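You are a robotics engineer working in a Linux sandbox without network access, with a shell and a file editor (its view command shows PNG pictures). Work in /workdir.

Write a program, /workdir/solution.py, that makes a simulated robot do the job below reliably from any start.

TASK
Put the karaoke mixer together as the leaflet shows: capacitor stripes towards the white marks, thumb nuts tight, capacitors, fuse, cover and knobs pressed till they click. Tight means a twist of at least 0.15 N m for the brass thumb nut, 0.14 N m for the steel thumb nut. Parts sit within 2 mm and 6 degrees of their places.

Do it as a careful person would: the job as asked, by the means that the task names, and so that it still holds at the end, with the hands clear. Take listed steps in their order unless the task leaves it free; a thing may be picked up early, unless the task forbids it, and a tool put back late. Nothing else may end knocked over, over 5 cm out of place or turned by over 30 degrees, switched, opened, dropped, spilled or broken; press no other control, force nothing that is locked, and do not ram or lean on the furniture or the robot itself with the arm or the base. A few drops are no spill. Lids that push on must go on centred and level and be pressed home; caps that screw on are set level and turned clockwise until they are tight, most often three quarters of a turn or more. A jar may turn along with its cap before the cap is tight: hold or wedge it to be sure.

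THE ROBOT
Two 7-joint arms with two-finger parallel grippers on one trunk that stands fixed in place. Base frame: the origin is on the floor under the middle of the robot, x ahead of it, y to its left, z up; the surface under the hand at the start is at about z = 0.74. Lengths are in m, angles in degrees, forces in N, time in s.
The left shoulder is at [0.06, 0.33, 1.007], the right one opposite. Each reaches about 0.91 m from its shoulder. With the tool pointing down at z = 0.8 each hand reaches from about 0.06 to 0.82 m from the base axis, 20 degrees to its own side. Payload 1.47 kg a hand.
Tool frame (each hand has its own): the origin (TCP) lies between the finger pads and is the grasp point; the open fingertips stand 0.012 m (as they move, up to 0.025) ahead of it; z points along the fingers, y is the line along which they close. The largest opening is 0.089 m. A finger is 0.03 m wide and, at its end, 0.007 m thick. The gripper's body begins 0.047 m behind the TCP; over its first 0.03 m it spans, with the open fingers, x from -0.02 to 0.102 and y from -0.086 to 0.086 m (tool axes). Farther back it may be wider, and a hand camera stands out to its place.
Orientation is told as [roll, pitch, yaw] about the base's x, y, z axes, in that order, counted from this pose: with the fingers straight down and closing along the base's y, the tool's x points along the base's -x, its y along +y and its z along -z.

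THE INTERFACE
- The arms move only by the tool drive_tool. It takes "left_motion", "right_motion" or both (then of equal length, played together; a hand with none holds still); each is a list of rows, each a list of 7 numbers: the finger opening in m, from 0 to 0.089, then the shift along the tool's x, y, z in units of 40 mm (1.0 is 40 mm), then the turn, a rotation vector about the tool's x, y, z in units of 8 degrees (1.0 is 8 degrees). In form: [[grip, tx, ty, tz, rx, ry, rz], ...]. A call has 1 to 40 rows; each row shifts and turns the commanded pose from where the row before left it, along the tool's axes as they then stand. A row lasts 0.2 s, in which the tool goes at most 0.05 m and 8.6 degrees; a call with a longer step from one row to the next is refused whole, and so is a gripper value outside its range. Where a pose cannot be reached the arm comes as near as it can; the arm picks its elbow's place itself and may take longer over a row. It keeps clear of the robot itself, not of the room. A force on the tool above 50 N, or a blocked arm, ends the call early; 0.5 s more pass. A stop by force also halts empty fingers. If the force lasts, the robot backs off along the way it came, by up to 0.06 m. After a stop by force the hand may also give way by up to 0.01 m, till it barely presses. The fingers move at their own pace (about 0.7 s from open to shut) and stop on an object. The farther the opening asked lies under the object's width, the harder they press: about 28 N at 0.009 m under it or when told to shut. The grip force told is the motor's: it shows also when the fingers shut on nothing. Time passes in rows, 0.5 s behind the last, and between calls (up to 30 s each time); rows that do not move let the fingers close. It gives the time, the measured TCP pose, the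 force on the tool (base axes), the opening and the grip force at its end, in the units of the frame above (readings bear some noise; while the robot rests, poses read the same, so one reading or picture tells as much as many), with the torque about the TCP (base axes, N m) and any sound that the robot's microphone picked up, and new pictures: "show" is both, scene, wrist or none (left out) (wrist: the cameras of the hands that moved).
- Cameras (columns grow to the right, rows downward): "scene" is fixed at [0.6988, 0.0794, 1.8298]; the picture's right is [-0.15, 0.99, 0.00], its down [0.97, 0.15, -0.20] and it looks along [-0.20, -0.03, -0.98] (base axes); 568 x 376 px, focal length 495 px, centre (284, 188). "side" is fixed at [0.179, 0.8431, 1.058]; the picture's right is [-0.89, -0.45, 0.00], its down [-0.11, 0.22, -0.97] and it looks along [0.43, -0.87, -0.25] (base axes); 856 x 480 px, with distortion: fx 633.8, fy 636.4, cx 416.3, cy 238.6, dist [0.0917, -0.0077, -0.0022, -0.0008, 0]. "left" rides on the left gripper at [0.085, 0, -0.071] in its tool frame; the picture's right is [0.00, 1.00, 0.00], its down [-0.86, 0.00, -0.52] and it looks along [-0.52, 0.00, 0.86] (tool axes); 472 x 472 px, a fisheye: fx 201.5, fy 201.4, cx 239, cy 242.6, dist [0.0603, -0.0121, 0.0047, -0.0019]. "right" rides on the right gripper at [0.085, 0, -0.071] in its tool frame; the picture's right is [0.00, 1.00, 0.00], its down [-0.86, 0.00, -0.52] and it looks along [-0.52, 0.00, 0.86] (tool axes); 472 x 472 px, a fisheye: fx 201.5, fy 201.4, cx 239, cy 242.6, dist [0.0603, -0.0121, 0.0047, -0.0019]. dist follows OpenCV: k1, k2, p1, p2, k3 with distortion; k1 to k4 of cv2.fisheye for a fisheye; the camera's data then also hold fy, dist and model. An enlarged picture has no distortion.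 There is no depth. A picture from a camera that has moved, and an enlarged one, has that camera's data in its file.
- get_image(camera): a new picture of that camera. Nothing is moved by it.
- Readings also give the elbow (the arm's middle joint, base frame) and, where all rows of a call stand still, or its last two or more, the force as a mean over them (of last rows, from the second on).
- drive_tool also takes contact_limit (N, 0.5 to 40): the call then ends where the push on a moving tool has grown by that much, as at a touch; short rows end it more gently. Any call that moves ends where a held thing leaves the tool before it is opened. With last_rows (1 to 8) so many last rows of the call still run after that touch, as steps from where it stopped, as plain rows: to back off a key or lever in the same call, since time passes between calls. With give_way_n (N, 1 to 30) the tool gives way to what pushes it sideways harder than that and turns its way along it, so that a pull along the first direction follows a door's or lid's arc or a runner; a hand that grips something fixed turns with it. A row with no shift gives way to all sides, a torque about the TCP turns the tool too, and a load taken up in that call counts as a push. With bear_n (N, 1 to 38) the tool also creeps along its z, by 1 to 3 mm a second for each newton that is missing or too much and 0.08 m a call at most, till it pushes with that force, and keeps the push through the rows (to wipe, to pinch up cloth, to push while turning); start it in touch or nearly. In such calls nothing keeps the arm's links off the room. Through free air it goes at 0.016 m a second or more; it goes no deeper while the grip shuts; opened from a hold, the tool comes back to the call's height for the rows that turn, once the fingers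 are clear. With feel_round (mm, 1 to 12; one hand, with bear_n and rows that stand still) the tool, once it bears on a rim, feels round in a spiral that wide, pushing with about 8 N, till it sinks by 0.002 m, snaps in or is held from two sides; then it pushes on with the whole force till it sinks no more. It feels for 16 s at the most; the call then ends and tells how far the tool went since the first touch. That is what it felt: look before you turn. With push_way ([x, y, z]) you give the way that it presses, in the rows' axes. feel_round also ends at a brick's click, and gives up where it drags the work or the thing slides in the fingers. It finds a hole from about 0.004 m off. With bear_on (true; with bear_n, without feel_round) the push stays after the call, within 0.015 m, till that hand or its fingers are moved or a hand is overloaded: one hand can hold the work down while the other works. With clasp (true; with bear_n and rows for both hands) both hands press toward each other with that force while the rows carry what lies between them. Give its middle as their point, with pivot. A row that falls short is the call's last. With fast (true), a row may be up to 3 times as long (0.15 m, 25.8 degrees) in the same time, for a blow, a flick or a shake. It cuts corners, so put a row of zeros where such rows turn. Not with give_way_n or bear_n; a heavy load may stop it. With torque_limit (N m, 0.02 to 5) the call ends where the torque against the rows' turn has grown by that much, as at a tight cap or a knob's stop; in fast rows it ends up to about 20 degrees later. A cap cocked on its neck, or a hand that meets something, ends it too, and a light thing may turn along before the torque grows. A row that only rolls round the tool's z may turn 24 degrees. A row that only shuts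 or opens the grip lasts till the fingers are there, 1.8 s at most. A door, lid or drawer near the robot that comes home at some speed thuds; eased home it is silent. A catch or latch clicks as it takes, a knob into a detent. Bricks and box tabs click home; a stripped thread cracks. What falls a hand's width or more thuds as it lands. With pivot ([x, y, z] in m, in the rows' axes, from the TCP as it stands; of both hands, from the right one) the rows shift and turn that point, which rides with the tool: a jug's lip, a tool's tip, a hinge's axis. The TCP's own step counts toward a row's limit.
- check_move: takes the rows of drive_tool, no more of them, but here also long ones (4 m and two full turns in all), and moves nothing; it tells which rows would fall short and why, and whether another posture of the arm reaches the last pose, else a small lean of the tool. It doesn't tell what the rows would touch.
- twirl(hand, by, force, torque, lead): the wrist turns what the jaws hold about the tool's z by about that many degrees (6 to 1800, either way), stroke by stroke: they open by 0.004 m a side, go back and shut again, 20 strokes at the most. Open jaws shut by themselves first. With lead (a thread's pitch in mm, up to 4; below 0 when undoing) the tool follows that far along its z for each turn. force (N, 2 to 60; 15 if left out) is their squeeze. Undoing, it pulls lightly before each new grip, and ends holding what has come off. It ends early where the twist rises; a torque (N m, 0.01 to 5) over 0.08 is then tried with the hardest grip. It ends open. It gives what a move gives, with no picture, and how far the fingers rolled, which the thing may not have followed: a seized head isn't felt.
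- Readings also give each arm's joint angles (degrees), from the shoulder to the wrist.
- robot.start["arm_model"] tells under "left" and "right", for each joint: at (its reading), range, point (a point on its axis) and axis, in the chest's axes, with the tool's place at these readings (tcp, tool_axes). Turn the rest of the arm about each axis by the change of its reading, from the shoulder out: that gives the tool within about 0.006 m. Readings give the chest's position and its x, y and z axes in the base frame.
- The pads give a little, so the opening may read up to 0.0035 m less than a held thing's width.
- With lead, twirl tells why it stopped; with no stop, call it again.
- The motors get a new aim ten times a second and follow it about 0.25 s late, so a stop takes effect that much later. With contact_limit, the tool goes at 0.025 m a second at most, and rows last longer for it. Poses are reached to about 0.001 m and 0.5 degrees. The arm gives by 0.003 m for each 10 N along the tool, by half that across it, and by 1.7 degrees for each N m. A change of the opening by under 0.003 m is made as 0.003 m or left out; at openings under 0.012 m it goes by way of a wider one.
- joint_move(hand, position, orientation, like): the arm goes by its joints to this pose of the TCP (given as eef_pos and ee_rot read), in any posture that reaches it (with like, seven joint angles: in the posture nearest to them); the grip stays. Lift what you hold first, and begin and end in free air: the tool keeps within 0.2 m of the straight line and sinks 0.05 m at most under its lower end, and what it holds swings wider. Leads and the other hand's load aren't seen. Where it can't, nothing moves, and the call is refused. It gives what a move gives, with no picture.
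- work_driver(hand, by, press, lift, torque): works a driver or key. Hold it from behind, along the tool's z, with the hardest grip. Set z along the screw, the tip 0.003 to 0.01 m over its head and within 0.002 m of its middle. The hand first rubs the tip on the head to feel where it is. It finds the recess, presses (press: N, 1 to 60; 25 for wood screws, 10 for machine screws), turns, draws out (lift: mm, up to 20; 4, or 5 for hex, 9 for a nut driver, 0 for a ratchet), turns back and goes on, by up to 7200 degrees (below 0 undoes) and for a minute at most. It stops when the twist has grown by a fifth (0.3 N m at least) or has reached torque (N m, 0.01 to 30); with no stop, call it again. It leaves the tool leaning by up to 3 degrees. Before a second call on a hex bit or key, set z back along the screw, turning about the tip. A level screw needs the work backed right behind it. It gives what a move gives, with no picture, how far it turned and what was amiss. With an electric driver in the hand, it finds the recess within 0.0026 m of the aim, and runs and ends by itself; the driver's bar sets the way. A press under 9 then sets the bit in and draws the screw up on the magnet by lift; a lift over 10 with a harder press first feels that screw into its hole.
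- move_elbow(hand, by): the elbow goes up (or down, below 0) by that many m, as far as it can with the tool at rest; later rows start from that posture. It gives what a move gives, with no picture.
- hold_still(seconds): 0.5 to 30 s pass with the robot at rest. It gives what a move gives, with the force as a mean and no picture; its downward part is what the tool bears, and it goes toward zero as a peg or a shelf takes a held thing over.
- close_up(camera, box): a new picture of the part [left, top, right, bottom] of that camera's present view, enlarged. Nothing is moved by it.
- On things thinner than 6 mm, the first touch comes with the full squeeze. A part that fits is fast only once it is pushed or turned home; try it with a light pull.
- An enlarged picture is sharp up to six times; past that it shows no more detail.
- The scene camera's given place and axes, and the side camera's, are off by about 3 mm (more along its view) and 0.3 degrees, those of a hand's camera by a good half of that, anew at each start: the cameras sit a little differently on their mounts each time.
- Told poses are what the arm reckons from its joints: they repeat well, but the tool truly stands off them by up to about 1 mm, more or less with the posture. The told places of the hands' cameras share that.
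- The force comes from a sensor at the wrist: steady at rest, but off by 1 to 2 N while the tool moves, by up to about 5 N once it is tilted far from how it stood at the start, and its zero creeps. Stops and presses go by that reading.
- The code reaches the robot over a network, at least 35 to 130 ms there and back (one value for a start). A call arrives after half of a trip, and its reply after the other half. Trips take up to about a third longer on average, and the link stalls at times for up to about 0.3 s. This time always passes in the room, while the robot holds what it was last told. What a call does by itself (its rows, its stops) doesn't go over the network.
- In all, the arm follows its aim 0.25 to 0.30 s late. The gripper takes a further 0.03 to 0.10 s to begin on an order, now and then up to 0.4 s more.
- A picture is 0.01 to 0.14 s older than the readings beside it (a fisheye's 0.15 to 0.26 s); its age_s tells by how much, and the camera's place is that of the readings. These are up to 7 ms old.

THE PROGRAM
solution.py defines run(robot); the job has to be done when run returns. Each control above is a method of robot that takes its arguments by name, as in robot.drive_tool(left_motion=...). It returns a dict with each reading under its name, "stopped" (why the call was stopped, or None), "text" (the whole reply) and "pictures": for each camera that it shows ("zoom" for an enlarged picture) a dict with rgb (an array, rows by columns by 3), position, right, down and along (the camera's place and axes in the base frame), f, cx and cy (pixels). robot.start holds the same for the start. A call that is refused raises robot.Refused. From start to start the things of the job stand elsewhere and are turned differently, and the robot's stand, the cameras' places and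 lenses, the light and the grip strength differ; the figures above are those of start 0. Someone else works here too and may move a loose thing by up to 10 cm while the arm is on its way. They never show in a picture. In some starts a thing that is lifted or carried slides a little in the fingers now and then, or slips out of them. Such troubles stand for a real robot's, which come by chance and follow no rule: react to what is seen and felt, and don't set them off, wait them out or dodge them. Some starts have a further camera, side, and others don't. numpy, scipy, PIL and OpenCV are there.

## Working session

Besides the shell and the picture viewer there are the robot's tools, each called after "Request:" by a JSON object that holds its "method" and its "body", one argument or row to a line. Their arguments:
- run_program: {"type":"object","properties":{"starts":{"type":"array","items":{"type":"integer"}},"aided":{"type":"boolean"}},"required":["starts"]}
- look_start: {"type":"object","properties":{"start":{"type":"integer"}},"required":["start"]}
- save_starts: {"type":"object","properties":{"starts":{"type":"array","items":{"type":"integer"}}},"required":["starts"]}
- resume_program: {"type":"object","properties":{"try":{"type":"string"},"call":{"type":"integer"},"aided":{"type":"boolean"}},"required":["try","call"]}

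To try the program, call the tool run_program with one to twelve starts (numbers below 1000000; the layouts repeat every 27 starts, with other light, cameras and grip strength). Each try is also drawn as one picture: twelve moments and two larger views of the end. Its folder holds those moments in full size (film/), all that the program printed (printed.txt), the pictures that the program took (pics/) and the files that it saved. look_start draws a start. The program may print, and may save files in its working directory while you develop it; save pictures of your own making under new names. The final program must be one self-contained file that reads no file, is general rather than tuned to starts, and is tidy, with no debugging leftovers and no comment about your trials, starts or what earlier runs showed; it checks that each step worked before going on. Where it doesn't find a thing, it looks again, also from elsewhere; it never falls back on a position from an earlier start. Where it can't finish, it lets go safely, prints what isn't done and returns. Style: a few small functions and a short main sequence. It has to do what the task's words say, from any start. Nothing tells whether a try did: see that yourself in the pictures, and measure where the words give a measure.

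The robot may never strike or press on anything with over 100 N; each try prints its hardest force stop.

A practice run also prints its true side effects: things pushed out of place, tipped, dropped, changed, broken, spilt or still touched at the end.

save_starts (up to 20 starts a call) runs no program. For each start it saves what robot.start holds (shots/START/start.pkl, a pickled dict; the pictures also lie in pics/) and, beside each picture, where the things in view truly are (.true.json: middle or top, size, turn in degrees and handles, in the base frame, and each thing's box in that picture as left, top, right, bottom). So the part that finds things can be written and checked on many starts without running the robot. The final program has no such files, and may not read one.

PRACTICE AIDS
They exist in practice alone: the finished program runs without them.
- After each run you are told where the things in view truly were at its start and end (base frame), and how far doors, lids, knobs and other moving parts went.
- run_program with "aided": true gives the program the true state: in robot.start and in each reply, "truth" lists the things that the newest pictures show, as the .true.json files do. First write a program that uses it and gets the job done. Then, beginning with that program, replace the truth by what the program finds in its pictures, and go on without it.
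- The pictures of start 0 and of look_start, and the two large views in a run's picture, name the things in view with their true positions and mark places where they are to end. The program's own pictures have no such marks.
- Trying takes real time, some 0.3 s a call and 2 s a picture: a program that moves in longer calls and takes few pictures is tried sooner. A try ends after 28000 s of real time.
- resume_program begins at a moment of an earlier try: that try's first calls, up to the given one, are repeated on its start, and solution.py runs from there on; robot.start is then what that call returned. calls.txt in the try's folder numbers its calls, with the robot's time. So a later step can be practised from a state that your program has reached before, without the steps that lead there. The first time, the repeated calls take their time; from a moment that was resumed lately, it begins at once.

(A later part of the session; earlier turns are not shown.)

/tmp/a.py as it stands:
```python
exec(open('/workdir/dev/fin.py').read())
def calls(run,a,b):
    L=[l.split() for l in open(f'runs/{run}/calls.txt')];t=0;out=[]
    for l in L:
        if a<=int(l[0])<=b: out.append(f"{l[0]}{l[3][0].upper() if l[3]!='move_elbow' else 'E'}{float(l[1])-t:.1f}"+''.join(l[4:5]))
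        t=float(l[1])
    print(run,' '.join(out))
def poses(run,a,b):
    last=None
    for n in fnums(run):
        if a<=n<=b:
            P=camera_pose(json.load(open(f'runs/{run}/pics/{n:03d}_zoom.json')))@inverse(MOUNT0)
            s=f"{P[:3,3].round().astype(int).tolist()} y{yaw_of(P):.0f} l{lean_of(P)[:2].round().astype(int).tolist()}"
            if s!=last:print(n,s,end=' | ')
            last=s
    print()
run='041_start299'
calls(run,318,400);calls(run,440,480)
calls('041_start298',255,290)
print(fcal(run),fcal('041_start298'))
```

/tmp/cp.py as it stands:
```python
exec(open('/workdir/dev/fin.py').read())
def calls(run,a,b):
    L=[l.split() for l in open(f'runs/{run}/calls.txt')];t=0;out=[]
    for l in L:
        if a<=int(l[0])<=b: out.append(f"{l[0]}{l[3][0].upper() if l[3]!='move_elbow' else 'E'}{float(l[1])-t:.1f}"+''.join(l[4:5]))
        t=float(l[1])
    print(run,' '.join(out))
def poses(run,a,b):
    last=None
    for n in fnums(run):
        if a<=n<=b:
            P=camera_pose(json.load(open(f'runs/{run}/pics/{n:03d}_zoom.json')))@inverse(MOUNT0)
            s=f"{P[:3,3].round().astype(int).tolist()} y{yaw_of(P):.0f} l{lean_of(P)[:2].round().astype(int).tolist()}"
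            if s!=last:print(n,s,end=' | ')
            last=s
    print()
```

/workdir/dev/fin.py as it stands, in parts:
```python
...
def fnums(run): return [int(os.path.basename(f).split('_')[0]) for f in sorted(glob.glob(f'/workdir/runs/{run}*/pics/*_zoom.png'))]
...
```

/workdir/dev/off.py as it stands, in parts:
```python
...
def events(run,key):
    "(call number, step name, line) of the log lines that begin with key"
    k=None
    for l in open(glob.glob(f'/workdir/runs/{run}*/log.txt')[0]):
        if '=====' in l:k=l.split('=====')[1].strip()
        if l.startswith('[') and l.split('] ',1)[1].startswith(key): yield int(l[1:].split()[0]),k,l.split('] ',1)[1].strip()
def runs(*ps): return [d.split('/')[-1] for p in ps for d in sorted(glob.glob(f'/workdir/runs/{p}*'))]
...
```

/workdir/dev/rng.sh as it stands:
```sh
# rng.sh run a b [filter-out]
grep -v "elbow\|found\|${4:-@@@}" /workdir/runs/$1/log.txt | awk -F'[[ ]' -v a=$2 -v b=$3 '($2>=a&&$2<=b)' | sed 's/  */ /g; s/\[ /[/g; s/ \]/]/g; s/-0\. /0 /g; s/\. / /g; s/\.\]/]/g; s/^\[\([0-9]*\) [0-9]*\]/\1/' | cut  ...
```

```bash
cd /workdir; cat /tmp/b.out; sh dev/rng.sh 042_start299 40 200; sh dev/rng.sh 042_start292 40 200; for s in 319 346; do grep "FLIPPED\|UNWOUND\|try\|Error" runs/042_start$s/log.txt | sed 's/\.[0-9]\([],]\)/\1/g; s/, /,/g' | cut -c1-90; done
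```

```text
365 0.46 [519.36 -37.99 792.76] [-3.03 -3.9  -1.14] 0.59 [640.62 -38.48 740.  ] [639.92 -38.67 740.72] -94.41648662763836
398 0.59 [516.06 -36.85 793.94] [-0.58  0.48  0.74] 0.56 [639.35 -38.72 740.  ] [638.88 -38.86 740.88] -94.65767647329405
432 0.58 [517.61 -38.15 793.62] [-0.37  0.2   1.02] 0.58 [639.07 -38.72 740.  ] [638.58 -38.8  740.8 ] -94.68638760790537
512 0.6 [518.6  -39.3  790.57] [-2.29 -6.66 -0.61] 0.59 [637.33 -38.93 740.  ] [637.   -38.75 740.55] -94.63072892690037
42 missing [] 
42 ===== tone board 
42 plan left 2.1 direct yaw -97 85 lean [0 -0] 25
48 inspect tone board 0.86 [-2.5 0.7 0] 0.2
48 plan left 1.1 direct yaw -96 85 lean [0 0] 25
50 at pick [0.7 0.1 0.4]
51 gripped 16.1 16
54 at grip 0 [0 -0.2 -0.2] [0.1 -0.1 -0.2] 0.68 16.1
60 in hand 0 [-0.1 0 0.1] [0.1 -0.1 -0] 0.68 16.1
60 mixer 0.72 [-1 1.3 0] 0.3
61 goal [604.6 -45.5 784.3] [605.4 -36.9 756.1] [0 0 -94.8]
62 lowered [-0.2 -0.7 -0]
62 SUNK 0 [-0.2 -0.7 -0]
63 TRUE mixer chassis [0.638, -0.04, 0.764] -95.0 {'size': [0.234, 0.128, 0.047], 'tilt': 0}
63 TRUE brown tone board [0.605, -0.038, 0.771] -95.0 {'size': [0.214, 0.042, 0.029], 'tilt': 0}
63 TRUE radio module [0.642, -0.406, 0.748] 95.0 {'size': [0.044, 0.024, 0.017], 'tilt': 0}
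63 TRUE blue face plate [0.76, 0.12, 0.753] -90.0 {'size': [0.23, 0.058, 0.027], 'tilt': 0}
70 mixer 0.67 [0.2 0 0] -0.0
70 CHECK tone board 0 [0.2 -0.1 -0.7] [0.1 0.1 -0.1] 0.83
70 ===== radio module 
70 plan right 12.7 direct yaw 95 -95 lean [0 0] 33
76 inspect radio module 0.88 [0.5 -0.1 0] -0.2
76 plan right 11.4 direct yaw 94 -95 lean [0 0] 33
78 at pick [-0.5 -0.8 -0.5]
79 gripped 23.9 24
81 at grip 0 [-0.5 0 -0] [0 0 0] 0.64 23.9
86 in hand 0 [0.1 0 -0] [0 0 0] 0.55 23.9
86 mixer 0.57 [0.5 -1.7 0] -0.3
87 goal [611.7 24.2 790.9] [611.6 23.5 758.4] [0 0 -95.1]
88 lowered [0.5 0.2 2.2]
88 before [612.2 24.4 793.1] [0.4, -0.2, 0.0]
89 bore 8 {} [612.6 24.6 790.1] [-1.8, -1.6, 7.4]
90 eased [612.6 24.5 790.2] [0.4, 0.0, 0.9]
90 SUNK 0 [0.9 0.3 -0.7]
91 TRUE mixer chassis [0.638, -0.04, 0.764] -95.0 {'size': [0.234, 0.128, 0.047], 'tilt': 0}
91 TRUE brown tone board [0.606, -0.036, 0.771] -95.0 {'size': [0.214, 0.042, 0.029], 'tilt': 0}
91 TRUE radio module [0.612, 0.026, 0.767] -95.0 {'size': [0.044, 0.024, 0.017], 'tilt': 0}
91 TRUE blue face plate [0.76, 0.12, 0.753] -90.0 {'size': [0.23, 0.058, 0.027], 'tilt': 0}
97 mixer 0.6 [0.3 0.7 -0] -0.1
97 CHECK radio module 0 [-0.1 0.3 -0.7] [-0.1 -0.1 -0.3] 0.66
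97 ===== face plate 
97 plan left 13.6 direct yaw 90 85 lean [-4.1 -12] 70
103 inspect face plate 0.96 [-1.3 0.7 0] 0.3
103 plan left 11.5 direct yaw 90 85 lean [-4 -12] 70
105 at pick [-0.1 0.5 -0.1]
106 gripped 60.5 58
109 at grip 0 [0.2 1.8 -0.5] [-3.2 0.3 -0] 0.89 60.5
115 in hand 0 [0 -1.5 2.4] [4.2 0 0.2] 0.83 59.1
115 mixer 0.58 [-0.3 1.6 0] 0.1
116 goal [603.2 -34.4 784.2] [605.5 -36.4 747.7] [0 0 -95]
117 lowered [0.5 0.1 -0.5]
117 SUNK 0 [0.5 0.1 -0.5]
118 TRUE mixer chassis [0.638, -0.04, 0.764] -95.0 {'size': [0.234, 0.128, 0.047], 'tilt': 0}
118 TRUE brown tone board [0.606, -0.036, 0.771] -95.0 {'size': [0.214, 0.042, 0.029], 'tilt': 0}
118 TRUE radio module [0.612, 0.026, 0.766] -95.0 {'size': [0.044, 0.024, 0.017], 'tilt': 0}
118 TRUE blue face plate [0.606, -0.036, 0.761] -95.0 {'size': [0.23, 0.058, 0.027], 'tilt': 0}
41 missing [] 
41 ===== heat sink 
41 plan right 36.0 (array([695., -280., 740]), 1) yaw -166 180 lean [9.9 -38.8] 35
44 inspect heat sink 0.78 [1 0.9 0] 0.2
44 plan right 34.7 (array([695., -280., 740]), 1) yaw -165 180 lean [10.1 -38.7] 35
46 at pick [-0.7 -0.1 -0.1]
47 gripped 26.0 26
51 lowered [0.2 0.4 10]
53 plan right 4.2 direct yaw 180 -180 lean [0 -15] 35
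56 inspect heat sink 0.85 [-0.1 0.3 0] 0.2
56 plan right 3.5 direct yaw -180 -180 lean [0 -15] 35
58 at pick [-0.4 -0.3 0.3]
59 gripped 26.0 26
61 at grip 0 [-0.1 0 -0] [0 0 0] 0.68 26.0
67 in hand 0 [0 0 -0] [0 0 0] 0.62 26.0
67 mixer 0.64 [-0.6 0.5 0] -0.0
68 goal [718.4 -33.1 793.4] [716.2 -33.1 751.1] [0 0 90.5]
69 lowered [0.2 0.3 4.2]
69 before [718.6 -32.8 797.6] [-1.1, -0.4, 1.0]
70 bore 8 {} [718.6 -33.2 793.3] [-4.6, -1.9, 8.0]
71 eased [718.5 -33.1 793.4] [0.1, 0.1, 0.2]
71 SUNK 0 [0.1 0 -0]
72 TRUE mixer chassis [0.683, 0.048, 0.764] -90.0 {'size': [0.234, 0.128, 0.047], 'tilt': 0}
72 TRUE brown tone board [0.621, 0.294, 0.754] -90.0 {'size': [0.214, 0.042, 0.029], 'tilt': 0}
72 TRUE radio module [0.716, -0.188, 0.748] 7.0 {'size': [0.044, 0.024, 0.017], 'tilt': 0}
72 TRUE blue face plate [0.81, 0.145, 0.753] -91.0 {'size': [0.23, 0.058, 0.027], 'tilt': 0}
78 mixer 0.66 [-0.1 0 0] 0.0
78 CHECK heat sink 0 [0 -0.2 -0.1] [0.2 0 -0.1] 0.75
[4 13] FLIPPED [0,0,0,120,170,-70,90] [-17,21,29,83,169,-78,103]
[8 26] try unwind 0.48 1.02 90 [16,63,49,26,127,-85,-143]
[9 31] UNWOUND [56,-16,-47,119,-12,72,-75]
[10 35] FLIPPED [0,0,0,120,-170,-70,90] [30,22,-36,84,-166,-78,82]
[14 43] try unwind 0.48 1.02 90 [43,74,-104,45,-89,-95,176]
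[15 49] UNWOUND [57,-17,-47,119,-13,72,-74]
[16 54] FLIPPED [30,0,-10,120,150,-70,90] [-5,19,14,83,175,-77,98]
[20 67] try unwind 0.48 1.02 90 [15,66,60,26,116,-87,-142]
[21 71] UNWOUND [56,-17,-47,119,-13,72,-74]
[22 76] FLIPPED [-30,0,10,120,-150,-70,90] [15,19,-15,83,-174,-77,89]
[26 84] try unwind 0.48 1.02 90 [43,74,-104,46,-90,-95,175]
[27 90] UNWOUND [58,-17,-48,119,-13,72,-74]
[28 93] FLIPPED [170,0,-170,120,0,70,-90] [161,11,-159,119,4,71,-89]
[31 103] try unwind 0.48 1.02 90 [84,-34,-64,118,-31,79,-59]
[32 104] UNWOUND [56,-16,-47,119,-12,72,-74]
[33 109] FLIPPED [-170,0,170,120,0,70,-90] [-157,11,162,119,-3,71,-82]
[36 120] try unwind 0.48 1.02 90 [-132,14,140,119,-9,72,-77]
[37 124] UNWOUND [57,-17,-47,119,-13,72,-74]
[38 131] FLIPPED [170,0,-170,120,170,-70,90] [164,-20,-152,83,170,-77,102]
[42 143] try unwind 0.48 1.02 90 [175,-71,-84,57,90,-95,-126]
[43 148] UNWOUND [58,-17,-48,119,-13,72,-74]
[44 152] FLIPPED [-170,0,170,120,-170,-70,90] [-131,-34,107,85,-147,-83,65]
[48 160] try unwind 0.48 1.02 90 [-135,-75,75,47,-89,-95,175]
[49 168] UNWOUND [58,-17,-48,119,-13,72,-74]
[4 13] FLIPPED [0,0,0,120,170,-70,90] [-14,20,25,83,170,-77,101]
[8 26] try unwind 0.48 1.02 90 [13,63,58,31,120,-86,-140]
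[9 31] UNWOUND [54,-16,-45,119,-11,72,-75]
[10 35] FLIPPED [0,0,0,120,-170,-70,90] [26,21,-31,83,-168,-78,84]
[14 43] try unwind 0.48 1.02 90 [44,74,-104,47,-90,-95,175]
[15 49] UNWOUND [55,-16,-45,119,-12,72,-75]
[16 54] FLIPPED [30,0,-10,120,150,-70,90] [-4,19,11,83,176,-77,97]
[20 68] try unwind 0.48 1.02 90 [15,65,60,26,117,-88,-141]
[21 72] UNWOUND [55,-16,-45,119,-12,72,-75]
[22 77] FLIPPED [-30,0,10,120,-150,-70,90] [14,19,-14,83,-174,-77,89]
[26 85] try unwind 0.48 1.02 90 [45,75,-104,48,-89,-95,174]
[27 91] UNWOUND [55,-16,-45,119,-12,72,-75]
[28 94] FLIPPED [170,0,-170,120,0,70,-90] [161,11,-159,119,4,71,-89]
[31 103] try unwind 0.48 1.02 90 [128,17,-130,119,14,73,-97]
[32 106] UNWOUND [55,-16,-45,119,-12,72,-75]
[33 111] FLIPPED [-170,0,170,120,0,70,-90] [-156,11,162,119,-3,71,-82]
[36 120] try unwind 0.48 1.02 90 [-134,14,142,119,-9,72,-78]
[37 125] UNWOUND [54,-16,-45,119,-12,72,-75]
[38 130] FLIPPED [170,0,-170,120,170,-70,90] [166,-20,-154,83,171,-77,101]
[42 142] try unwind 0.48 1.02 90 [175,-71,-84,57,90,-95,-126]
[43 147] UNWOUND [55,-16,-46,119,-12,72,-75]
[44 152] FLIPPED [-170,0,170,120,-170,-70,90] [-141,-24,130,84,-160,-79,77]
[48 159] try unwind 0.48 1.02 90 [-136,-74,75,45,-89,-95,176]
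[49 166] UNWOUND [55,-16,-45,119,-12,72,-75]
```

```bash
cd /workdir && cp /tmp/cp.py /tmp/a.py; cat >> /tmp/a.py <<'E'
out=[]
for run in runs('029','035','036','037','042'):
    T={int(l.split()[0]):float(l.split()[1]) for l in open(f'runs/{run}/calls.txt')}
    mix=[n for n,k,l in events(run,'mixer') if k=='face plate']
    for n,k,l in events(run,'lowered'):
        if k=='face plate' and n-2 in mix:
            z=float(l.replace(']',' ').split()[-1]);s=[(m-n,x[5:]) for m,_,x in events(run,'SUNK') if m>=n][0]
            out.append((z,round(T[n]-T[n-1],1),run[-3:],s[0]))
print(' '.join(f'{z}/{t}/{k}' for z,t,r,k in sorted(out)))
L=[l.split() for l in open('runs/041_start299/calls.txt')];T=np.diff([0]+[float(l[1]) for l in L])
for i in range(330,len(L)-12):
    if all(L[i+j][3]=='close_up' for j in range(3)): print(i+1,T[i+3:i+13].round(1))
run='041_start299';N=[n for n in fnums(run) if n>512];poses(run,513,900)
E
python3 /tmp/a.py
```

```text
-0.6/3.6/0 -0.5/3.6/0 -0.5/3.7/0 -0.5/3.9/0 -0.5/3.9/0 -0.5/4.1/0 -0.4/3.6/0 -0.4/4.6/0 -0.3/4.0/0 -0.2/3.8/0 -0.2/3.8/0 -0.2/3.9/0 -0.2/4.0/0 -0.2/4.0/0 -0.1/3.7/0 -0.1/3.9/0 -0.1/4.0/0 -0.1/4.1/0 -0.0/3.6/0 -0.0/3.7/0 0.2/3.8/0 0.2/3.9/0 0.2/3.9/0 0.2/4.0/0 0.3/3.9/0 0.4/3.6/0 0.4/3.9/0 0.4/3.9/0 0.5/3.8/0 0.5/3.8/0 0.5/3.9/0 0.7/3.9/0 3.8/3.4/8 10.3/3.0/8 10.9/3.2/2 11.6/2.9/2 12.2/2.9/2 12.3/3.1/2 12.8/3.0/3 12.9/2.9/2 13.1/2.9/5 13.3/2.9/2 13.7/2.8/2 13.9/2.9/5 14.0/2.6/3 14.0/3.0/3 14.2/2.7/8
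361 [ 5.2  3.   2.6  1.4  1.2  2.6  1.4  1.2 17.2  1.4]
393 [ 5.2  2.8  2.6  1.4  1.2  2.6  1.4  1.2 17.3  1.4]
425 [ 5.1  2.8  2.6  1.4  1.1  2.7  1.4  1.1 17.3  1.4]
469 [ 5.1  1.7  2.6  1.4  1.2  2.6  1.4  1.2 17.2  1.4]
501 [ 5.8  2.7  2.6  1.4  1.2  2.6  1.4  1.3 17.2  1.4]
533 [ 5.4  3.1  2.6  1.4  1.2  2.6  1.4  1.3 17.2  1.4]
565 [ 5.3  2.7  2.6  1.4  1.2  2.6  1.4  1.1 17.3  1.4]
611 [ 5.5  2.7  2.6  1.4  1.2  2.6  1.4  1.1 17.2  1.4]
643 [ 5.2  2.9  2.6  1.4  1.1  2.6  1.4  1.2 17.1  1.5]
675 [ 5.2  2.8  2.7  1.3  1.3  2.6  1.3  1.3 17.1  1.4]
707 [ 5.1  3.   2.6  1.4  1.2  2.7  1.4  1.3 17.2  1.5]
513 [516, -36, 828] y-95 l[-1, -1] | 534 [660, 245, 827] y180 l[0, 0] | 535 [660, 246, 827] y180 l[0, 0] | 540 [657, 246, 774] y-180 l[0, 0] | 545 [515, -35, 828] y-95 l[0, 0] | 567 [660, 245, 827] y-180 l[0, 0] | 573 [661, 246, 773] y-180 l[0, 0] | 578 [526, -31, 828] y-101 l[0, 0] | 600 [660, 246, 827] y180 l[0, 0] | 606 [662, 245, 774] y180 l[0, 0] | 611 [526, -30, 826] y-101 l[0, 0] | 633 [662, 245, 828] y180 l[0, 0] | 648 [554, 140, 829] y-120 l[3, -2] | 654 [556, 138, 775] y-120 l[3, -2] | 655 [556, 139, 775] y-120 l[3, -2] | 659 [526, -33, 827] y-101 l[4, -1] | 681 [554, 140, 829] y-120 l[3, -2] | 687 [556, 141, 775] y-120 l[3, -2] | 692 [529, -34, 827] y-101 l[4, -1] | 713 [554, 139, 829] y-120 l[4, -2] | 720 [556, 143, 775] y-120 l[4, -2] | 721 [556, 144, 775] y-120 l[4, -2] | 725 [528, -33, 828] y-101 l[4, -1] | 746 [553, 139, 828] y-120 l[3, -2] | 752 [555, 140, 774] y-120 l[3, -2] | 758 [528, -34, 827] y-101 l[4, -1] | 
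```

```bash
cd /workdir && ls src dev && wc -l src/*.py && cat src/d_arm.py
```

```text
dev:
D7.pkl
D8.pkl
__pycache__
arm0.py
ba.py
ba2.py
ba3.py
ba4.py
ba5.py
build.sh
calls.py
drops.py
droptest.py
droptest2.py
droptest3.py
ends.py
fall.sh
fdrops.py
fends.py
fin.py
final.sh
final_v10.py
final_v7.py
lib.py
margins.py
mk.py
models0.py
mont.py
off.py
ortho.py
pics.py
reach.py
rec.py
resume.py
rimfit.py
rng.sh
sec.sh
slides.py
src_v0
src_v1
src_v10
src_v2
src_v3
src_v4
src_v5
src_v6
src_v7
src_v8
src_v9
st
stats.py
sub.py
sum.sh
t1.py
table.py
tf.py
tf.sh
tp.py
why.py

src:
a_head.py
b_parts.py
c_vision.py
d_arm.py
e_world.py
f_plan.py
g_grasp.py
h_steps.py
  169 src/a_head.py
  103 src/b_parts.py
  311 src/c_vision.py
  181 src/d_arm.py
  203 src/e_world.py
  110 src/f_plan.py
  163 src/g_grasp.py
  298 src/h_steps.py
 1538 total


# ---------------------------------------------------------------- the arms

DOWN = np.diag([-1.0, 1.0, -1.0, 1.0])
STILL = [0.0] * 6
PLAIN_POSTURE = [0, 0, 0, 120, 0, 70, 0]
CAMERA = block(93.5, 0, 35, 32, -99, -66)
TIP = np.vstack([np.linspace(*ends, 12) for ends in (  # the outline that a wide open fingertip shows to the camera
    ((-14.65, 44.4, 0), (-14.65, 44.4, 8)), ((-10, 44.4, 10.58), (10, 44.4, 10.58)),
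    ((15, 47.6, 10.45), (15, 50.8, 10.45)), ((15, 52, 8), (15, 52, 0)))])


def tool_pose(place, yaw, lean=(0, 0, 0)):
    return shift(*place) @ turn(*lean) @ turn(z=yaw) @ DOWN


def yaw_of(poses):
    return bearing([poses[..., 1, 1] - poses[..., 0, 0], -poses[..., 1, 0] - poses[..., 0, 1]])


def lean_of(pose):
    return turn_of(pose @ DOWN @ turn(z=-yaw_of(pose)))


def fingertip(width):
    """How far the fingertips stand ahead of the tool's origin at this opening."""
    return np.interp(width, [0, 20, 30, 50, 70, 88.8], [24.8, 25.6, 25.2, 23, 18.8, 12.4])


def hand(width):
    tip = fingertip(width)
    finger = ((1.1, 29, 2.2, 38.5, 1.7), (4.75, 29.4, 5.1, 38.5, 0.9), (9.6, 29, 4.6, 38.5, 17.5),
              (10, 30, 20, 55, 39), (15, 30, 40, 70, 53), (22 - width / 19, 30, 64 - width / 9.5, 100, 68))
    return [*[block(0, side * (width / 2 + y), broad, thick, tip - start, tip - end)
              for side in (-1, 1) for y, broad, thick, start, end in finger],
            block(4, 0, 48, 98, -130, -47), block(-42, 0, 24, 34, -118, -81), drum(0, 0, 90, -300, -130)]


@cache
def skin(width):
    """Points all over the hand, closest on the fingers."""
    *blocks, wrist = hand(width)
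    points = [faces(solid, 4 if solid.half[1] < 3 else 8) for solid in (*blocks, CAMERA)]
    return np.vstack([*points, rims(wrist, 8)[:, :3]])


class Arm:
    def __init__(self, robot, name):
        self.robot, self.name, self.side = robot, name, 1 if name == "left" else -1
        model = robot.start["arm_model"][name]
        self.shoulder = 1000 * np.add(robot.start["chest position"], model["point"][0])
        self.roll_sense = -np.sign(np.dot(model["axis"][6], model["tool_axes"][2]))
        self.aim = self.home = tool_pose((400, 420 * self.side, 950), 45 * self.side)
        self.opening, self.clicks = 89, 0
        self.read(robot.start)
        self.lens = robot.start["pictures"][name]
        self.mount = inverse(self.pose) @ camera_pose(self.lens)
        self.load = None    # the part in the fingers, with its pose in the tool's frame
        self.source = None  # the pose from which that part was taken
        self.level = None   # how an upright tool stood in the tool's frame when the part was gripped
        self.shunned = []   # poses at which something went wrong

    def read(self, reply):
        self.pose = shift(*np.multiply(reply[self.name + "_eef_pos"], 1000))
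        self.pose[:3, :3] = Rotation.from_euler("xyz", reply[self.name + "_ee_rot"], degrees=True).as_matrix()
        self.pose = self.pose @ DOWN
        self.width = 1000 * reply[self.name + "_gripper_width"]
        self.elbow = np.multiply(reply[self.name + "_elbow"], 1000)
        self.joints = reply[self.name + "_joint angles"]
        self.roll = 180 + self.roll_sense * self.joints[6]
        self.clicks += any(sound in str(reply.get("heard")) for sound in ("snap", "click"))
        return reply

    def roll_at(self, poses):
        """The last joint's angle at these poses: 0 and 360 are its stops, with the camera towards the shoulder."""
        return (yaw_of(poses) - bearing((poses[..., :3, 3] - self.shoulder).T).T) % 360

    def strain(self, poses):
        """A cost that grows near a shunned pose, the end of the reach, the last joint's stops and a straight wrist."""
        axis = poses[..., :3, 2]
        way = poses[..., :3, 3] - 247 * axis - self.shoulder
        stretch = np.hypot(length(np.cross(way, axis)) - 76, (way * axis).sum(-1))
        twist = abs(self.roll_at(poses) - 180) + 40 * length(axis[..., :2])
        outward = (way * axis)[..., :2].sum(-1) / length(way[..., :2])
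        shun = sum(8 * np.exp(-(((poses - pose) * (1, 1, 1, 0.02)) ** 2).sum((-1, -2))) for pose in self.shunned)
        return (shun + np.interp(stretch, [180, 260, 590, 632, 645, 900], [100, 0, 0, 6, 100, 999])
                + np.interp(twist, [0, 145, 163, 173], [0, 1, 8, 100]) + np.interp(outward, [0.66, 0.78], [0, 100]))

    def unwind(self):
        """Gives the arm its plainest posture, with the elbow up and no twist in it, high above the bench."""
        self.drive(self.rows([shift(z=100) @ self.pose, tool_pose((480, 300 * self.side, 1020), 90 * self.side)], 45))
        for (x, z), yaw in product(((0.48, 1.02), (0.6, 1.14), (0.42, 1.14)), (90, 180, -90)):
            log("try unwind", x, z, yaw, self.joints)
            with suppress(self.robot.Refused):
                return self.read(self.robot.joint_move(hand=self.name, position=[x, 0.3 * self.side, z],
                                                       orientation=[0, 0, yaw * self.side], like=PLAIN_POSTURE))

    def raise_elbow(self):
        """Lifts an elbow that has swung aside, as the joints would soon run out of range with it there."""
        way = self.pose[:3, 3] - 247 * self.pose[:3, 2] - self.shoulder
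        if abs(np.cross(way, self.elbow - self.shoulder)[2]) > 50 * length(way[:2]):
            self.read(self.robot.move_elbow(hand=self.name, by=0.2))
            log("elbow", REC.last[self.name + "_joint angles"], self.elbow)

    def path(self, goals, step):
        """Poses that lead through the goals, turning the way that keeps the last joint off its stops."""
        poses = [self.pose]
        roll = self.roll + wrapped(self.roll_at(self.pose) - self.roll)
        for goal in goals:
            start = poses[-1]
            lean, yaw, swing = lean_of(start), yaw_of(start), wrapped(yaw_of(goal) - yaw_of(start))
            roll += swing - bearing(goal[:3, 3] - self.shoulder) + bearing(start[:3, 3] - self.shoulder)
            if not -10 < roll < 370:
                swing, roll = swing + roll % 360 - roll, roll % 360
            way, sway = goal[:3, 3] - start[:3, 3], lean_of(goal) - lean
            count = int(max(length(way) / step, (length(sway) + abs(swing)) / 8.3) + 0.999)
            poses += [tool_pose(start[:3, 3] + way * t, yaw + swing * t, lean + sway * t)
                      for t in np.linspace(0, 1, count + 1)[1:]]
        return poses

    def bulk(self):
        """Points on the hand and on what it holds, in the tool's frame."""
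        return np.vstack([skin(round(max(self.width, self.opening))), *([self.load.region()] if self.load else [])])

    def holds(self):
        return self.width > self.opening + 3

    def drive(self, rows, **options):
        for first in range(0, len(rows), 40):
            motion = [[float(value) for value in (self.opening / 1000, *row)] for row in rows[first:first + 40]]
            reply = self.read(self.robot.drive_tool(**{self.name + "_motion": motion}, **options))
            if self.load and not self.holds():
                raise Setback(f"the {self.load.kind.name} left the fingers")
            if reply["stopped"]:
                break
        return reply

    def rows(self, goals, step):
        poses = self.path(goals, step)
        steps = [inverse(a) @ b for a, b in zip(poses, poses[1:])]
        return [[*(each[:3, 3] / 40), *(turn_of(each) / 8)] for each in steps] + [STILL]

    def follow(self, *goals, step=45, **options):
        self.aim = goals[-1]
        return self.drive(self.rows(goals, step), **options)

    def move(self, *goals, step=45):
        """Goes through the goals in free air, and makes sure that it arrives."""
        stopped = self.follow(*goals, step=step)["stopped"]
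        if not stopped and near(self.pose, goals[-1], 25, 10) and not near(self.pose, goals[-1], 4, 3):
            self.follow(goals[-1])
        if not near(self.pose, goals[-1], 4, 3):
            if abs(self.joints[0]) > 150 or self.joints[5] < 0:  # the shoulder or the wrist has folded over
                self.unwind()
                log("UNWOUND", self.joints)
            raise Setback(f"the {self.name} hand did not get to its place")

    def set_fingers(self, opening):
        self.opening = round(np.clip(opening, 0, 89))
        self.drive([STILL])

    def look(self, regions, blockers=()):
        """Enlarged pictures of these regions, each given by some points, once the arm is at rest."""
        self.read(self.robot.hold_still(seconds=0.5))
        blockers = [(hand(self.width), self.pose), *blockers]
        return [View(self.close_up(points), self.pose @ self.mount, blockers) for points in regions]

    def look_at_tips(self):
        """The outline of each wide open fingertip and a view of it, both in the tool's frame."""
        self.set_fingers(89)
        return [(tip, View(self.close_up(apply(self.pose, tip)), self.mount, [])) for tip in (TIP * (1, -1, 1), TIP)]

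    def close_up(self, points):
        seen, lens = apply(inverse(self.pose @ self.mount), points), self.lens
        flat = np.clip(seen[:, :2] / np.maximum(seen[:, 2:], 1), -1.3, 1.3)
        square = (flat.max(0) + flat.min(0)) / 2 + CUBE[::2, :2] * np.clip(np.ptp(flat, axis=0).max() / 2, 0.15, 0.85)
        matrix = np.array([[lens["f"], 0, lens["cx"]], [0, lens["fy"], lens["cy"]], [0, 0, 1]])
        box = np.sort(cv2.fisheye.distortPoints(square[None], matrix, np.array(lens["dist"]))[0], 0)[1:3]
        box = np.clip(box, 0, lens["rgb"].shape[1::-1]).round().astype(int).ravel().tolist()
        return self.robot.close_up(camera=self.name, box=box)["pictures"]["zoom"]
```

```bash
cd /workdir && cat src/h_steps.py && cat dev/final.sh && diff -r src dev/src_v10
```

```text
# ---------------------------------------------------------------- handling the parts

def inspect(bench, arm, thing):
    """Measures a thing from close by. If it is not there, looks around for it."""
    score, pose = sharpen(thing.kind, thing.pose, arm.look(thing.regions(14), bench.bodies(thing)), 3, 5)
    log("inspect", thing.kind.name, round(score, 2), (pose - thing.pose)[:3, 3], turn_of(pose @ inverse(thing.pose))[2].round(1))
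    if score < (thing.kind.sure if thing.settled() else PLAIN + 0.03):
        recheck(bench, thing)
        raise Setback(f"the {thing.kind.name} is not where it was seen")
    thing.pose = pose


def hover(bench, part, planner):
    """Brings a hand over a part and measures it from there; gives the plan that the planner then has for it."""
    plan = planner()
    for _ in range(3):
        arm, before = plan.arm, part.pose @ plan.grasp.approach
        arm.opening = max(plan.grasp.opening, 66)
        travel(bench, arm, shift(z=CRUISE - BENCH - part.kind.grip[2] / 2) @ before)
        inspect(bench, arm, part)
        plan = planner() or plan
        if plan.arm is arm and near(before, part.pose @ plan.grasp.approach, 9, 12):
            return plan
    raise Setback("its place stays unclear")


def grip(arm, part, grasp):
    """Goes down round a part and closes the fingers on it; gives the part's pose in the tool's frame."""
    pick = part.pose @ grasp.approach
    depth = part.region()[:, 2].max() - apply(pick, skin(grasp.opening))[:, 2].min()
    arm.opening = grasp.opening
    up = part.pose[:3, 2] if upright(part.pose) else UP
    arm.move(shift(*up * (min(depth, 25) + 4)) @ pick, step=12)
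    arm.follow(shift(z=0 if upright(part.pose) else -2.5) @ pick, contact_limit=4)
    log("at pick", (inverse(pick) @ arm.pose)[:3, 3])
    if (arm.pose - pick)[2, 3] > 2.5:
        raise Setback("the fingers met something on the way down")
    arm.set_fingers(grasp.width - 11)
    log("gripped", round(arm.width, 1), grasp.width)
    if not -4 < arm.width - grasp.width < 2 + 0.13 * grasp.width:
        raise Setback("the fingers did not close on it")
    arm.level = inverse(arm.pose) @ tool_pose(apply(arm.pose, 20 * UP), yaw_of(arm.pose))
    return shift(*(inverse(arm.pose) @ pick)[:3, 3] * (1, 0, 1)) @ inverse(grasp.tool)


def held(arm):
    return Thing(arm.load.kind, arm.pose @ arm.load.pose)


def measure_load(arm, views):
    """Measures how the part sits in the fingers: a long one in full, a small one along the bench that it stood on.

    Tells whether the measure can be trusted: not if a small part has moved, as one view leaves its depth open."""
    part, frame, small = held(arm), arm.pose @ arm.level, len(views) == 1
    if small:
        pose = slide(part.kind, part.pose, views, frame, (3, 0, 0.02, 0, 0.05, 0))[1]
    else:
        pose = slide(part.kind, part.pose, views, frame, (3, 1, 3.5, 3, 3, 0.3), (4, 3, 3, *REACHES))[1]
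    log("in hand" if part.pose[2, 3] > 750 else "at grip", 0, (inverse(frame) @ (pose - part.pose))[:3, 3], turn_of(inverse(arm.pose) @ pose @ inverse(arm.load.pose)), agreement(part.kind.solids, part.kind.mark, pose, views)[0].round(2), round(arm.width, 1))
    arm.load.pose = inverse(arm.pose) @ pose
    return not small or near(pose, part.pose, 0.9, 4)


def let_go(arm):
    arm.load = None
    arm.set_fingers(arm.width + 8)
    lift(arm)


def lower(arm, goal):
    """Goes slowly down to a little under the goal, or to a touch."""
    arm.follow(shift(z=-2) @ goal, step=3, contact_limit=4)
    log("lowered", (arm.pose - goal)[:3, 3])


def push(arm, force, **options):
    """Builds up this force downwards and eases off. A hard push aims a little inwards, as the arm gives outwards."""
    inwards = (arm.shoulder - arm.pose[:3, 3]) * (1, 1, 0)
    way = (((0.2 if force > 10 else 0) * inwards / length(inwards) - UP) @ arm.pose[:3, :3]).tolist()
    log("before", arm.pose[:3, 3], REC.last[arm.name + "_force"])
    arm.drive([STILL] * 10, bear_n=force, push_way=way, **options)
    log("bore", force, options, arm.pose[:3, 3], REC.last[arm.name + "_force"])
    arm.drive([STILL] * 4, bear_n=1, push_way=way)
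    log("eased", arm.pose[:3, 3], REC.last[arm.name + "_force"])


def set_down(bench, arm, goal):
    """Puts the part in the fingers on the bench."""
    place = goal @ inverse(arm.load.pose)
    travel(bench, arm, shift(z=35) @ place)
    lower(arm, shift(z=-10) @ place)
    bench.things.append(Thing(arm.load.kind, goal))
    let_go(arm)


def fetch(bench, step):
    """Takes the part for a step in a grip that suits its seat; gives the arm, and the seat on the mixer."""
    for _ in range(4):
        part = look_for(bench, step.kind)
        plan = hover(bench, part, lambda: choose(bench, part, step))
        arm, hold = plan.arm, grip(plan.arm, part, plan.grasp)
        arm.load, arm.source = Thing(part.kind, hold), part.pose
        bench.things.remove(part)
        if plan.direct:
            measure_load(arm, arm.look(held(arm).regions(12)))
            return arm, inverse(bench.mixer.pose) @ plan.goal
        set_down(bench, arm, plan.goal)
    raise Setback("no grip on it suits its seat")


def free_hands(bench):
    """Looks for a part that has fallen, sets down one that is still held, and lifts the hands clear."""
    for arm in bench.arms:
        if arm.load and not arm.holds():
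            lost, arm.load = held(arm), None
            look_for_fallen(bench, lost)
        elif arm.load:
            terrain = Terrain(bench)
            goals = np.array([*free_poses(terrain, arm.load.kind, rests(arm.load.kind)[0]), arm.source])
            places = goals @ inverse(arm.load.pose)
            costs = arm.strain(places) + terrain.clash(places, skin(round(arm.width) + 7))
            set_down(bench, arm, goals[costs.argmin()])
        elif arm.pose[2, 3] < CRUISE + 10:
            let_go(arm)


# ---------------------------------------------------------------- fitting the parts

def measure_mixer(bench, views, part):
    """The pose of the mixer as these views show it, with this part before it; None if they do not show it."""
    mixer, views = bench.mixer, [view.behind([part.body()]) for view in views]
    score, pose = sharpen(replace(mixer.kind, mark=None), mixer.pose, views, 5, 5)
    log("mixer", round(score, 2), (pose - mixer.pose)[:3, 3], turn_of(pose @ inverse(mixer.pose))[2].round(1))
    if score < OUTLINED:
        return None
    mixer.pose = pose
    return fit(*mixer.body(), views, (3, 3, 2, 0.01, 0.01, 2))


def line_up(bench, arm, step, seat):
    """Measures the part in the fingers and the mixer, and brings one just over the other.

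    Gives the tool's pose for the part at home. A wide part is first held aside, as it would hide the mixer."""
    gap = step.entry - step.seat[2]
    aside = -90 if step.kind.spans[1] > 50 else 0
    travel(bench, arm, shift(aside, 0, gap + 8) @ bench.mixer.pose @ seat @ inverse(arm.load.pose))
    views = arm.look([*held(arm).regions(12), bench.mixer.region()], bench.bodies(bench.mixer))
    if not measure_load(arm, views[:-1]):
        raise Setback("it has slid in the fingers")
    mixer = measure_mixer(bench, views, held(arm))
    if mixer is None:
        recheck(bench, bench.mixer)
        raise Setback("the mixer is not where it was seen")
    goal = mixer @ seat @ inverse(arm.load.pose)
    arm.move(shift(z=gap + 8) @ goal, shift(z=gap + 2) @ goal, step=5)
    return goal


def sink(arm, step, goal):
    """Brings the part in the fingers down into its seat, with a push and by feeling round if it needs that."""
    def is_in():
        return arm.clicks or (arm.pose - goal)[2, 3] < (8.5 if step.torque else 1.8)

    arm.clicks = 0
    lower(arm, goal)
    for options in ({}, {}, {"feel_round": 3}):
        if not is_in():
            push(arm, step.force or 8, **options)
        if not is_in():
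            lower(arm, shift(z=(goal - arm.pose)[2, 3]) @ arm.pose)
    log("SUNK", arm.clicks, (arm.pose - goal)[:3, 3])
    if not is_in():
        raise Setback("it does not go into its seat")
    if step.force and not arm.clicks:
        push(arm, step.force)


def screw(arm, step, goal):
    """Turns a thumb nut down; tells whether the twist has reached the step's torque."""
    arm.load = None
    for _ in range(6):
        reply = arm.read(arm.robot.twirl(hand=arm.name, by=720, force=15, torque=step.torque, lead=0.6))
        log("twirled", (arm.pose - goal)[:3, 3], yaw_of(arm.pose).round(), yaw_of(goal).round(), arm.roll, arm.width)
        if "rose to the torque" in reply["text"]:
            return True
        arm.opening = step.kind.spans[0] + 9
        arm.follow(shift(z=1.5) @ goal)
    return False


def press_top(bench, arm, step):
    """Presses on the top of a part at its seat, with shut fingers; tells whether it has clicked."""
    top, yaw = apply(bench.mixer.pose, step.seat + corners(step.kind.solids)[-1] * UP), yaw_of(arm.pose)
    arm.opening = 0
    travel(bench, arm, tool_pose(top + 38 * UP, yaw))
    lower(arm, tool_pose(top + 24 * UP, yaw))
    push(arm, 34)
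    log("top press", arm.clicks, arm.pose[2, 3] - top[2] - 24)
    lift(arm)
    return arm.clicks > 0


def is_seated(bench, step, seat, look):
    """Whether the views that this look gives of some regions show the part at its seat."""
    kind, part = step.kind, Thing(step.kind, bench.mixer.pose @ seat)
    views = look([*part.regions(14), bench.mixer.region()])
    mixer = measure_mixer(bench, views, part)
    home = part.pose if mixer is None else mixer @ seat
    score, pose = slide(kind, home, views[:-1], home, (0.1, 0.1, 3, 0.1, 0.1, 1 if kind.symmetry else 0))
    log("CHECK", kind.name, 0, (inverse(home) @ pose)[:3, 3], turn_of(inverse(home) @ pose), score.round(2))
    return score > FAINT and near(pose, home, 3.5, 8)


def confirm(bench, arm, step, seat):
    """Makes sure that the part is at its seat; looks a second time from high above if in doubt."""
    arm.opening = 66
    arm.follow(shift(z=10) @ arm.pose)
    part = Thing(step.kind, bench.mixer.pose @ seat)
    looks = (lambda regions: arm.look(regions, bench.bodies(bench.mixer)),
             lambda regions: overlook(bench, *part.pose[:2, 3] - (120, 0), regions, bench.mixer))
    if not any(is_seated(bench, step, seat, look) for look in looks):
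        look_for_fallen(bench, part)
        raise Setback("it is not to be seen at its seat")


def reject(bench, kind, pose):
    """Notes a part that has to come out again. One that has fallen before and has like ends may be upside down."""
    wrong_way = kind in bench.fallen & {CAPACITOR, BRASS_NUT, STEEL_NUT}
    bench.things.append(Thing(kind, pose @ overturned(kind) if wrong_way else pose))
    bench.fallen.add(kind)


def install(bench):
    """Fetches the part for the next step, seats and fastens it, and checks that it is home."""
    step = bench.todo[0]
    log("=====", step.kind.name, save(bench))
    look_for(bench, bench.chassis)
    arm, seat = fetch(bench, step)
    goal = line_up(bench, arm, step, seat)
    sink(arm, step, goal)
    loose = step.torque and not screw(arm, step, goal)
    let_go(arm)
    if loose or step.force and not (arm.clicks or press_top(bench, arm, step)):
        reject(bench, step.kind, bench.mixer.pose @ seat)
        raise Setback("it does not get tight" if loose else "it does not click")
    confirm(bench, arm, step, seat)
    bench.tick_off()


def prepare(bench):
    """Looks over the bench, and draws the chassis nearer by its middle rib if its studs are too far off."""
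    look_for(bench, LEAFLET)
    look_for(bench, CHASSIS)
    log("missing", [k.name for k in bench.missing()], save(bench))
    if pull_plan(bench):
        plan = hover(bench, bench.mixer, lambda: pull_plan(bench))
        log("pull", (plan.goal - bench.mixer.pose)[:3, 3], plan.cost)
        arm, hold = plan.arm, grip(plan.arm, bench.mixer, plan.grasp)
        goal = plan.goal @ inverse(hold)
        arm.follow(shift(z=3) @ arm.pose, shift(z=3) @ goal, goal, contact_limit=25)
        log("pulled", (arm.pose - goal)[:3, 3], REC.last[arm.name + "_force"])
        bench.mixer.pose = shift(*(arm.pose - goal)[:2, 3]) @ plan.goal
        let_go(arm)
        inspect(bench, arm, bench.mixer)


def park(bench):
    for arm in sorted(bench.arms, key=lambda arm: arm.pose[2, 3]):
        travel(bench, arm, arm.home)


def attempt(robot, bench, action):
    """Does the action with free hands, and tries again after a setback; tells whether it worked."""
    for tries_left in range(11, -1, -1):
        try:
            free_hands(bench)
            action(bench)
            return True
        except (Setback, robot.Refused) as setback:
            log("SETBACK", setback)
            if isinstance(setback, DeadEnd) or not tries_left:
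                print("Cannot go on:", setback)
                return False
            for arm in bench.arms:
                arm.shunned.append(arm.aim)


def run(robot):
    bench = Bench(robot)
    going = attempt(robot, bench, calibrate) and attempt(robot, bench, prepare)
    while going and bench.todo:
        going = attempt(robot, bench, install)
    attempt(robot, bench, park)
    log("END", len(bench.todo))
    left = ", ".join(step.kind.name for step in bench.todo)
    print("Not done: " + left if left else "The mixer is put together.")
cd /workdir; cat src/*.py | grep -v '^ *log(' > solution.py; python3 -m py_compile solution.py && grep -n 'REC\|log(\|save(' solution.py | grep -v 'np.log'; wc -l solution.py
diff -r src/a_head.py dev/src_v10/a_head.py
8d7
< from contextlib import suppress
diff -r src/d_arm.py dev/src_v10/d_arm.py
7d6
< PLAIN_POSTURE = [0, 0, 0, 120, 0, 70, 0]
92,97c91,95
<         self.drive(self.rows([shift(z=100) @ self.pose, tool_pose((480, 300 * self.side, 1020), 90 * self.side)], 45))
<         for (x, z), yaw in product(((0.48, 1.02), (0.6, 1.14), (0.42, 1.14)), (90, 180, -90)):
<             log("try unwind", x, z, yaw, self.joints)
<             with suppress(self.robot.Refused):
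<                 return self.read(self.robot.joint_move(hand=self.name, position=[x, 0.3 * self.side, z],
<                                                        orientation=[0, 0, yaw * self.side], like=PLAIN_POSTURE))
---
>         place, yaw = np.array([480, 300 * self.side, 1020]), 90 * self.side
>         self.follow(shift(z=100) @ self.pose, tool_pose(place, yaw))
>         self.read(self.robot.joint_move(hand=self.name, position=(place / 1000).tolist(), orientation=[0, 0, yaw],
>                                         like=[0, 0, 0, 120, 0, 70, -90]))
>         log("UNWOUND", self.joints)
139,143d136
<     def rows(self, goals, step):
<         poses = self.path(goals, step)
<         steps = [inverse(a) @ b for a, b in zip(poses, poses[1:])]
<         return [[*(each[:3, 3] / 40), *(turn_of(each) / 8)] for each in steps] + [STILL]
< 
145,146c138,140
<         self.aim = goals[-1]
<         return self.drive(self.rows(goals, step), **options)
---
>         poses, self.aim = self.path(goals, step), goals[-1]
>         steps = [inverse(a) @ b for a, b in zip(poses, poses[1:])]
>         return self.drive([[*(each[:3, 3] / 40), *(turn_of(each) / 8)] for each in steps] + [STILL], **options)
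156d149
<                 log("UNWOUND", self.joints)
```

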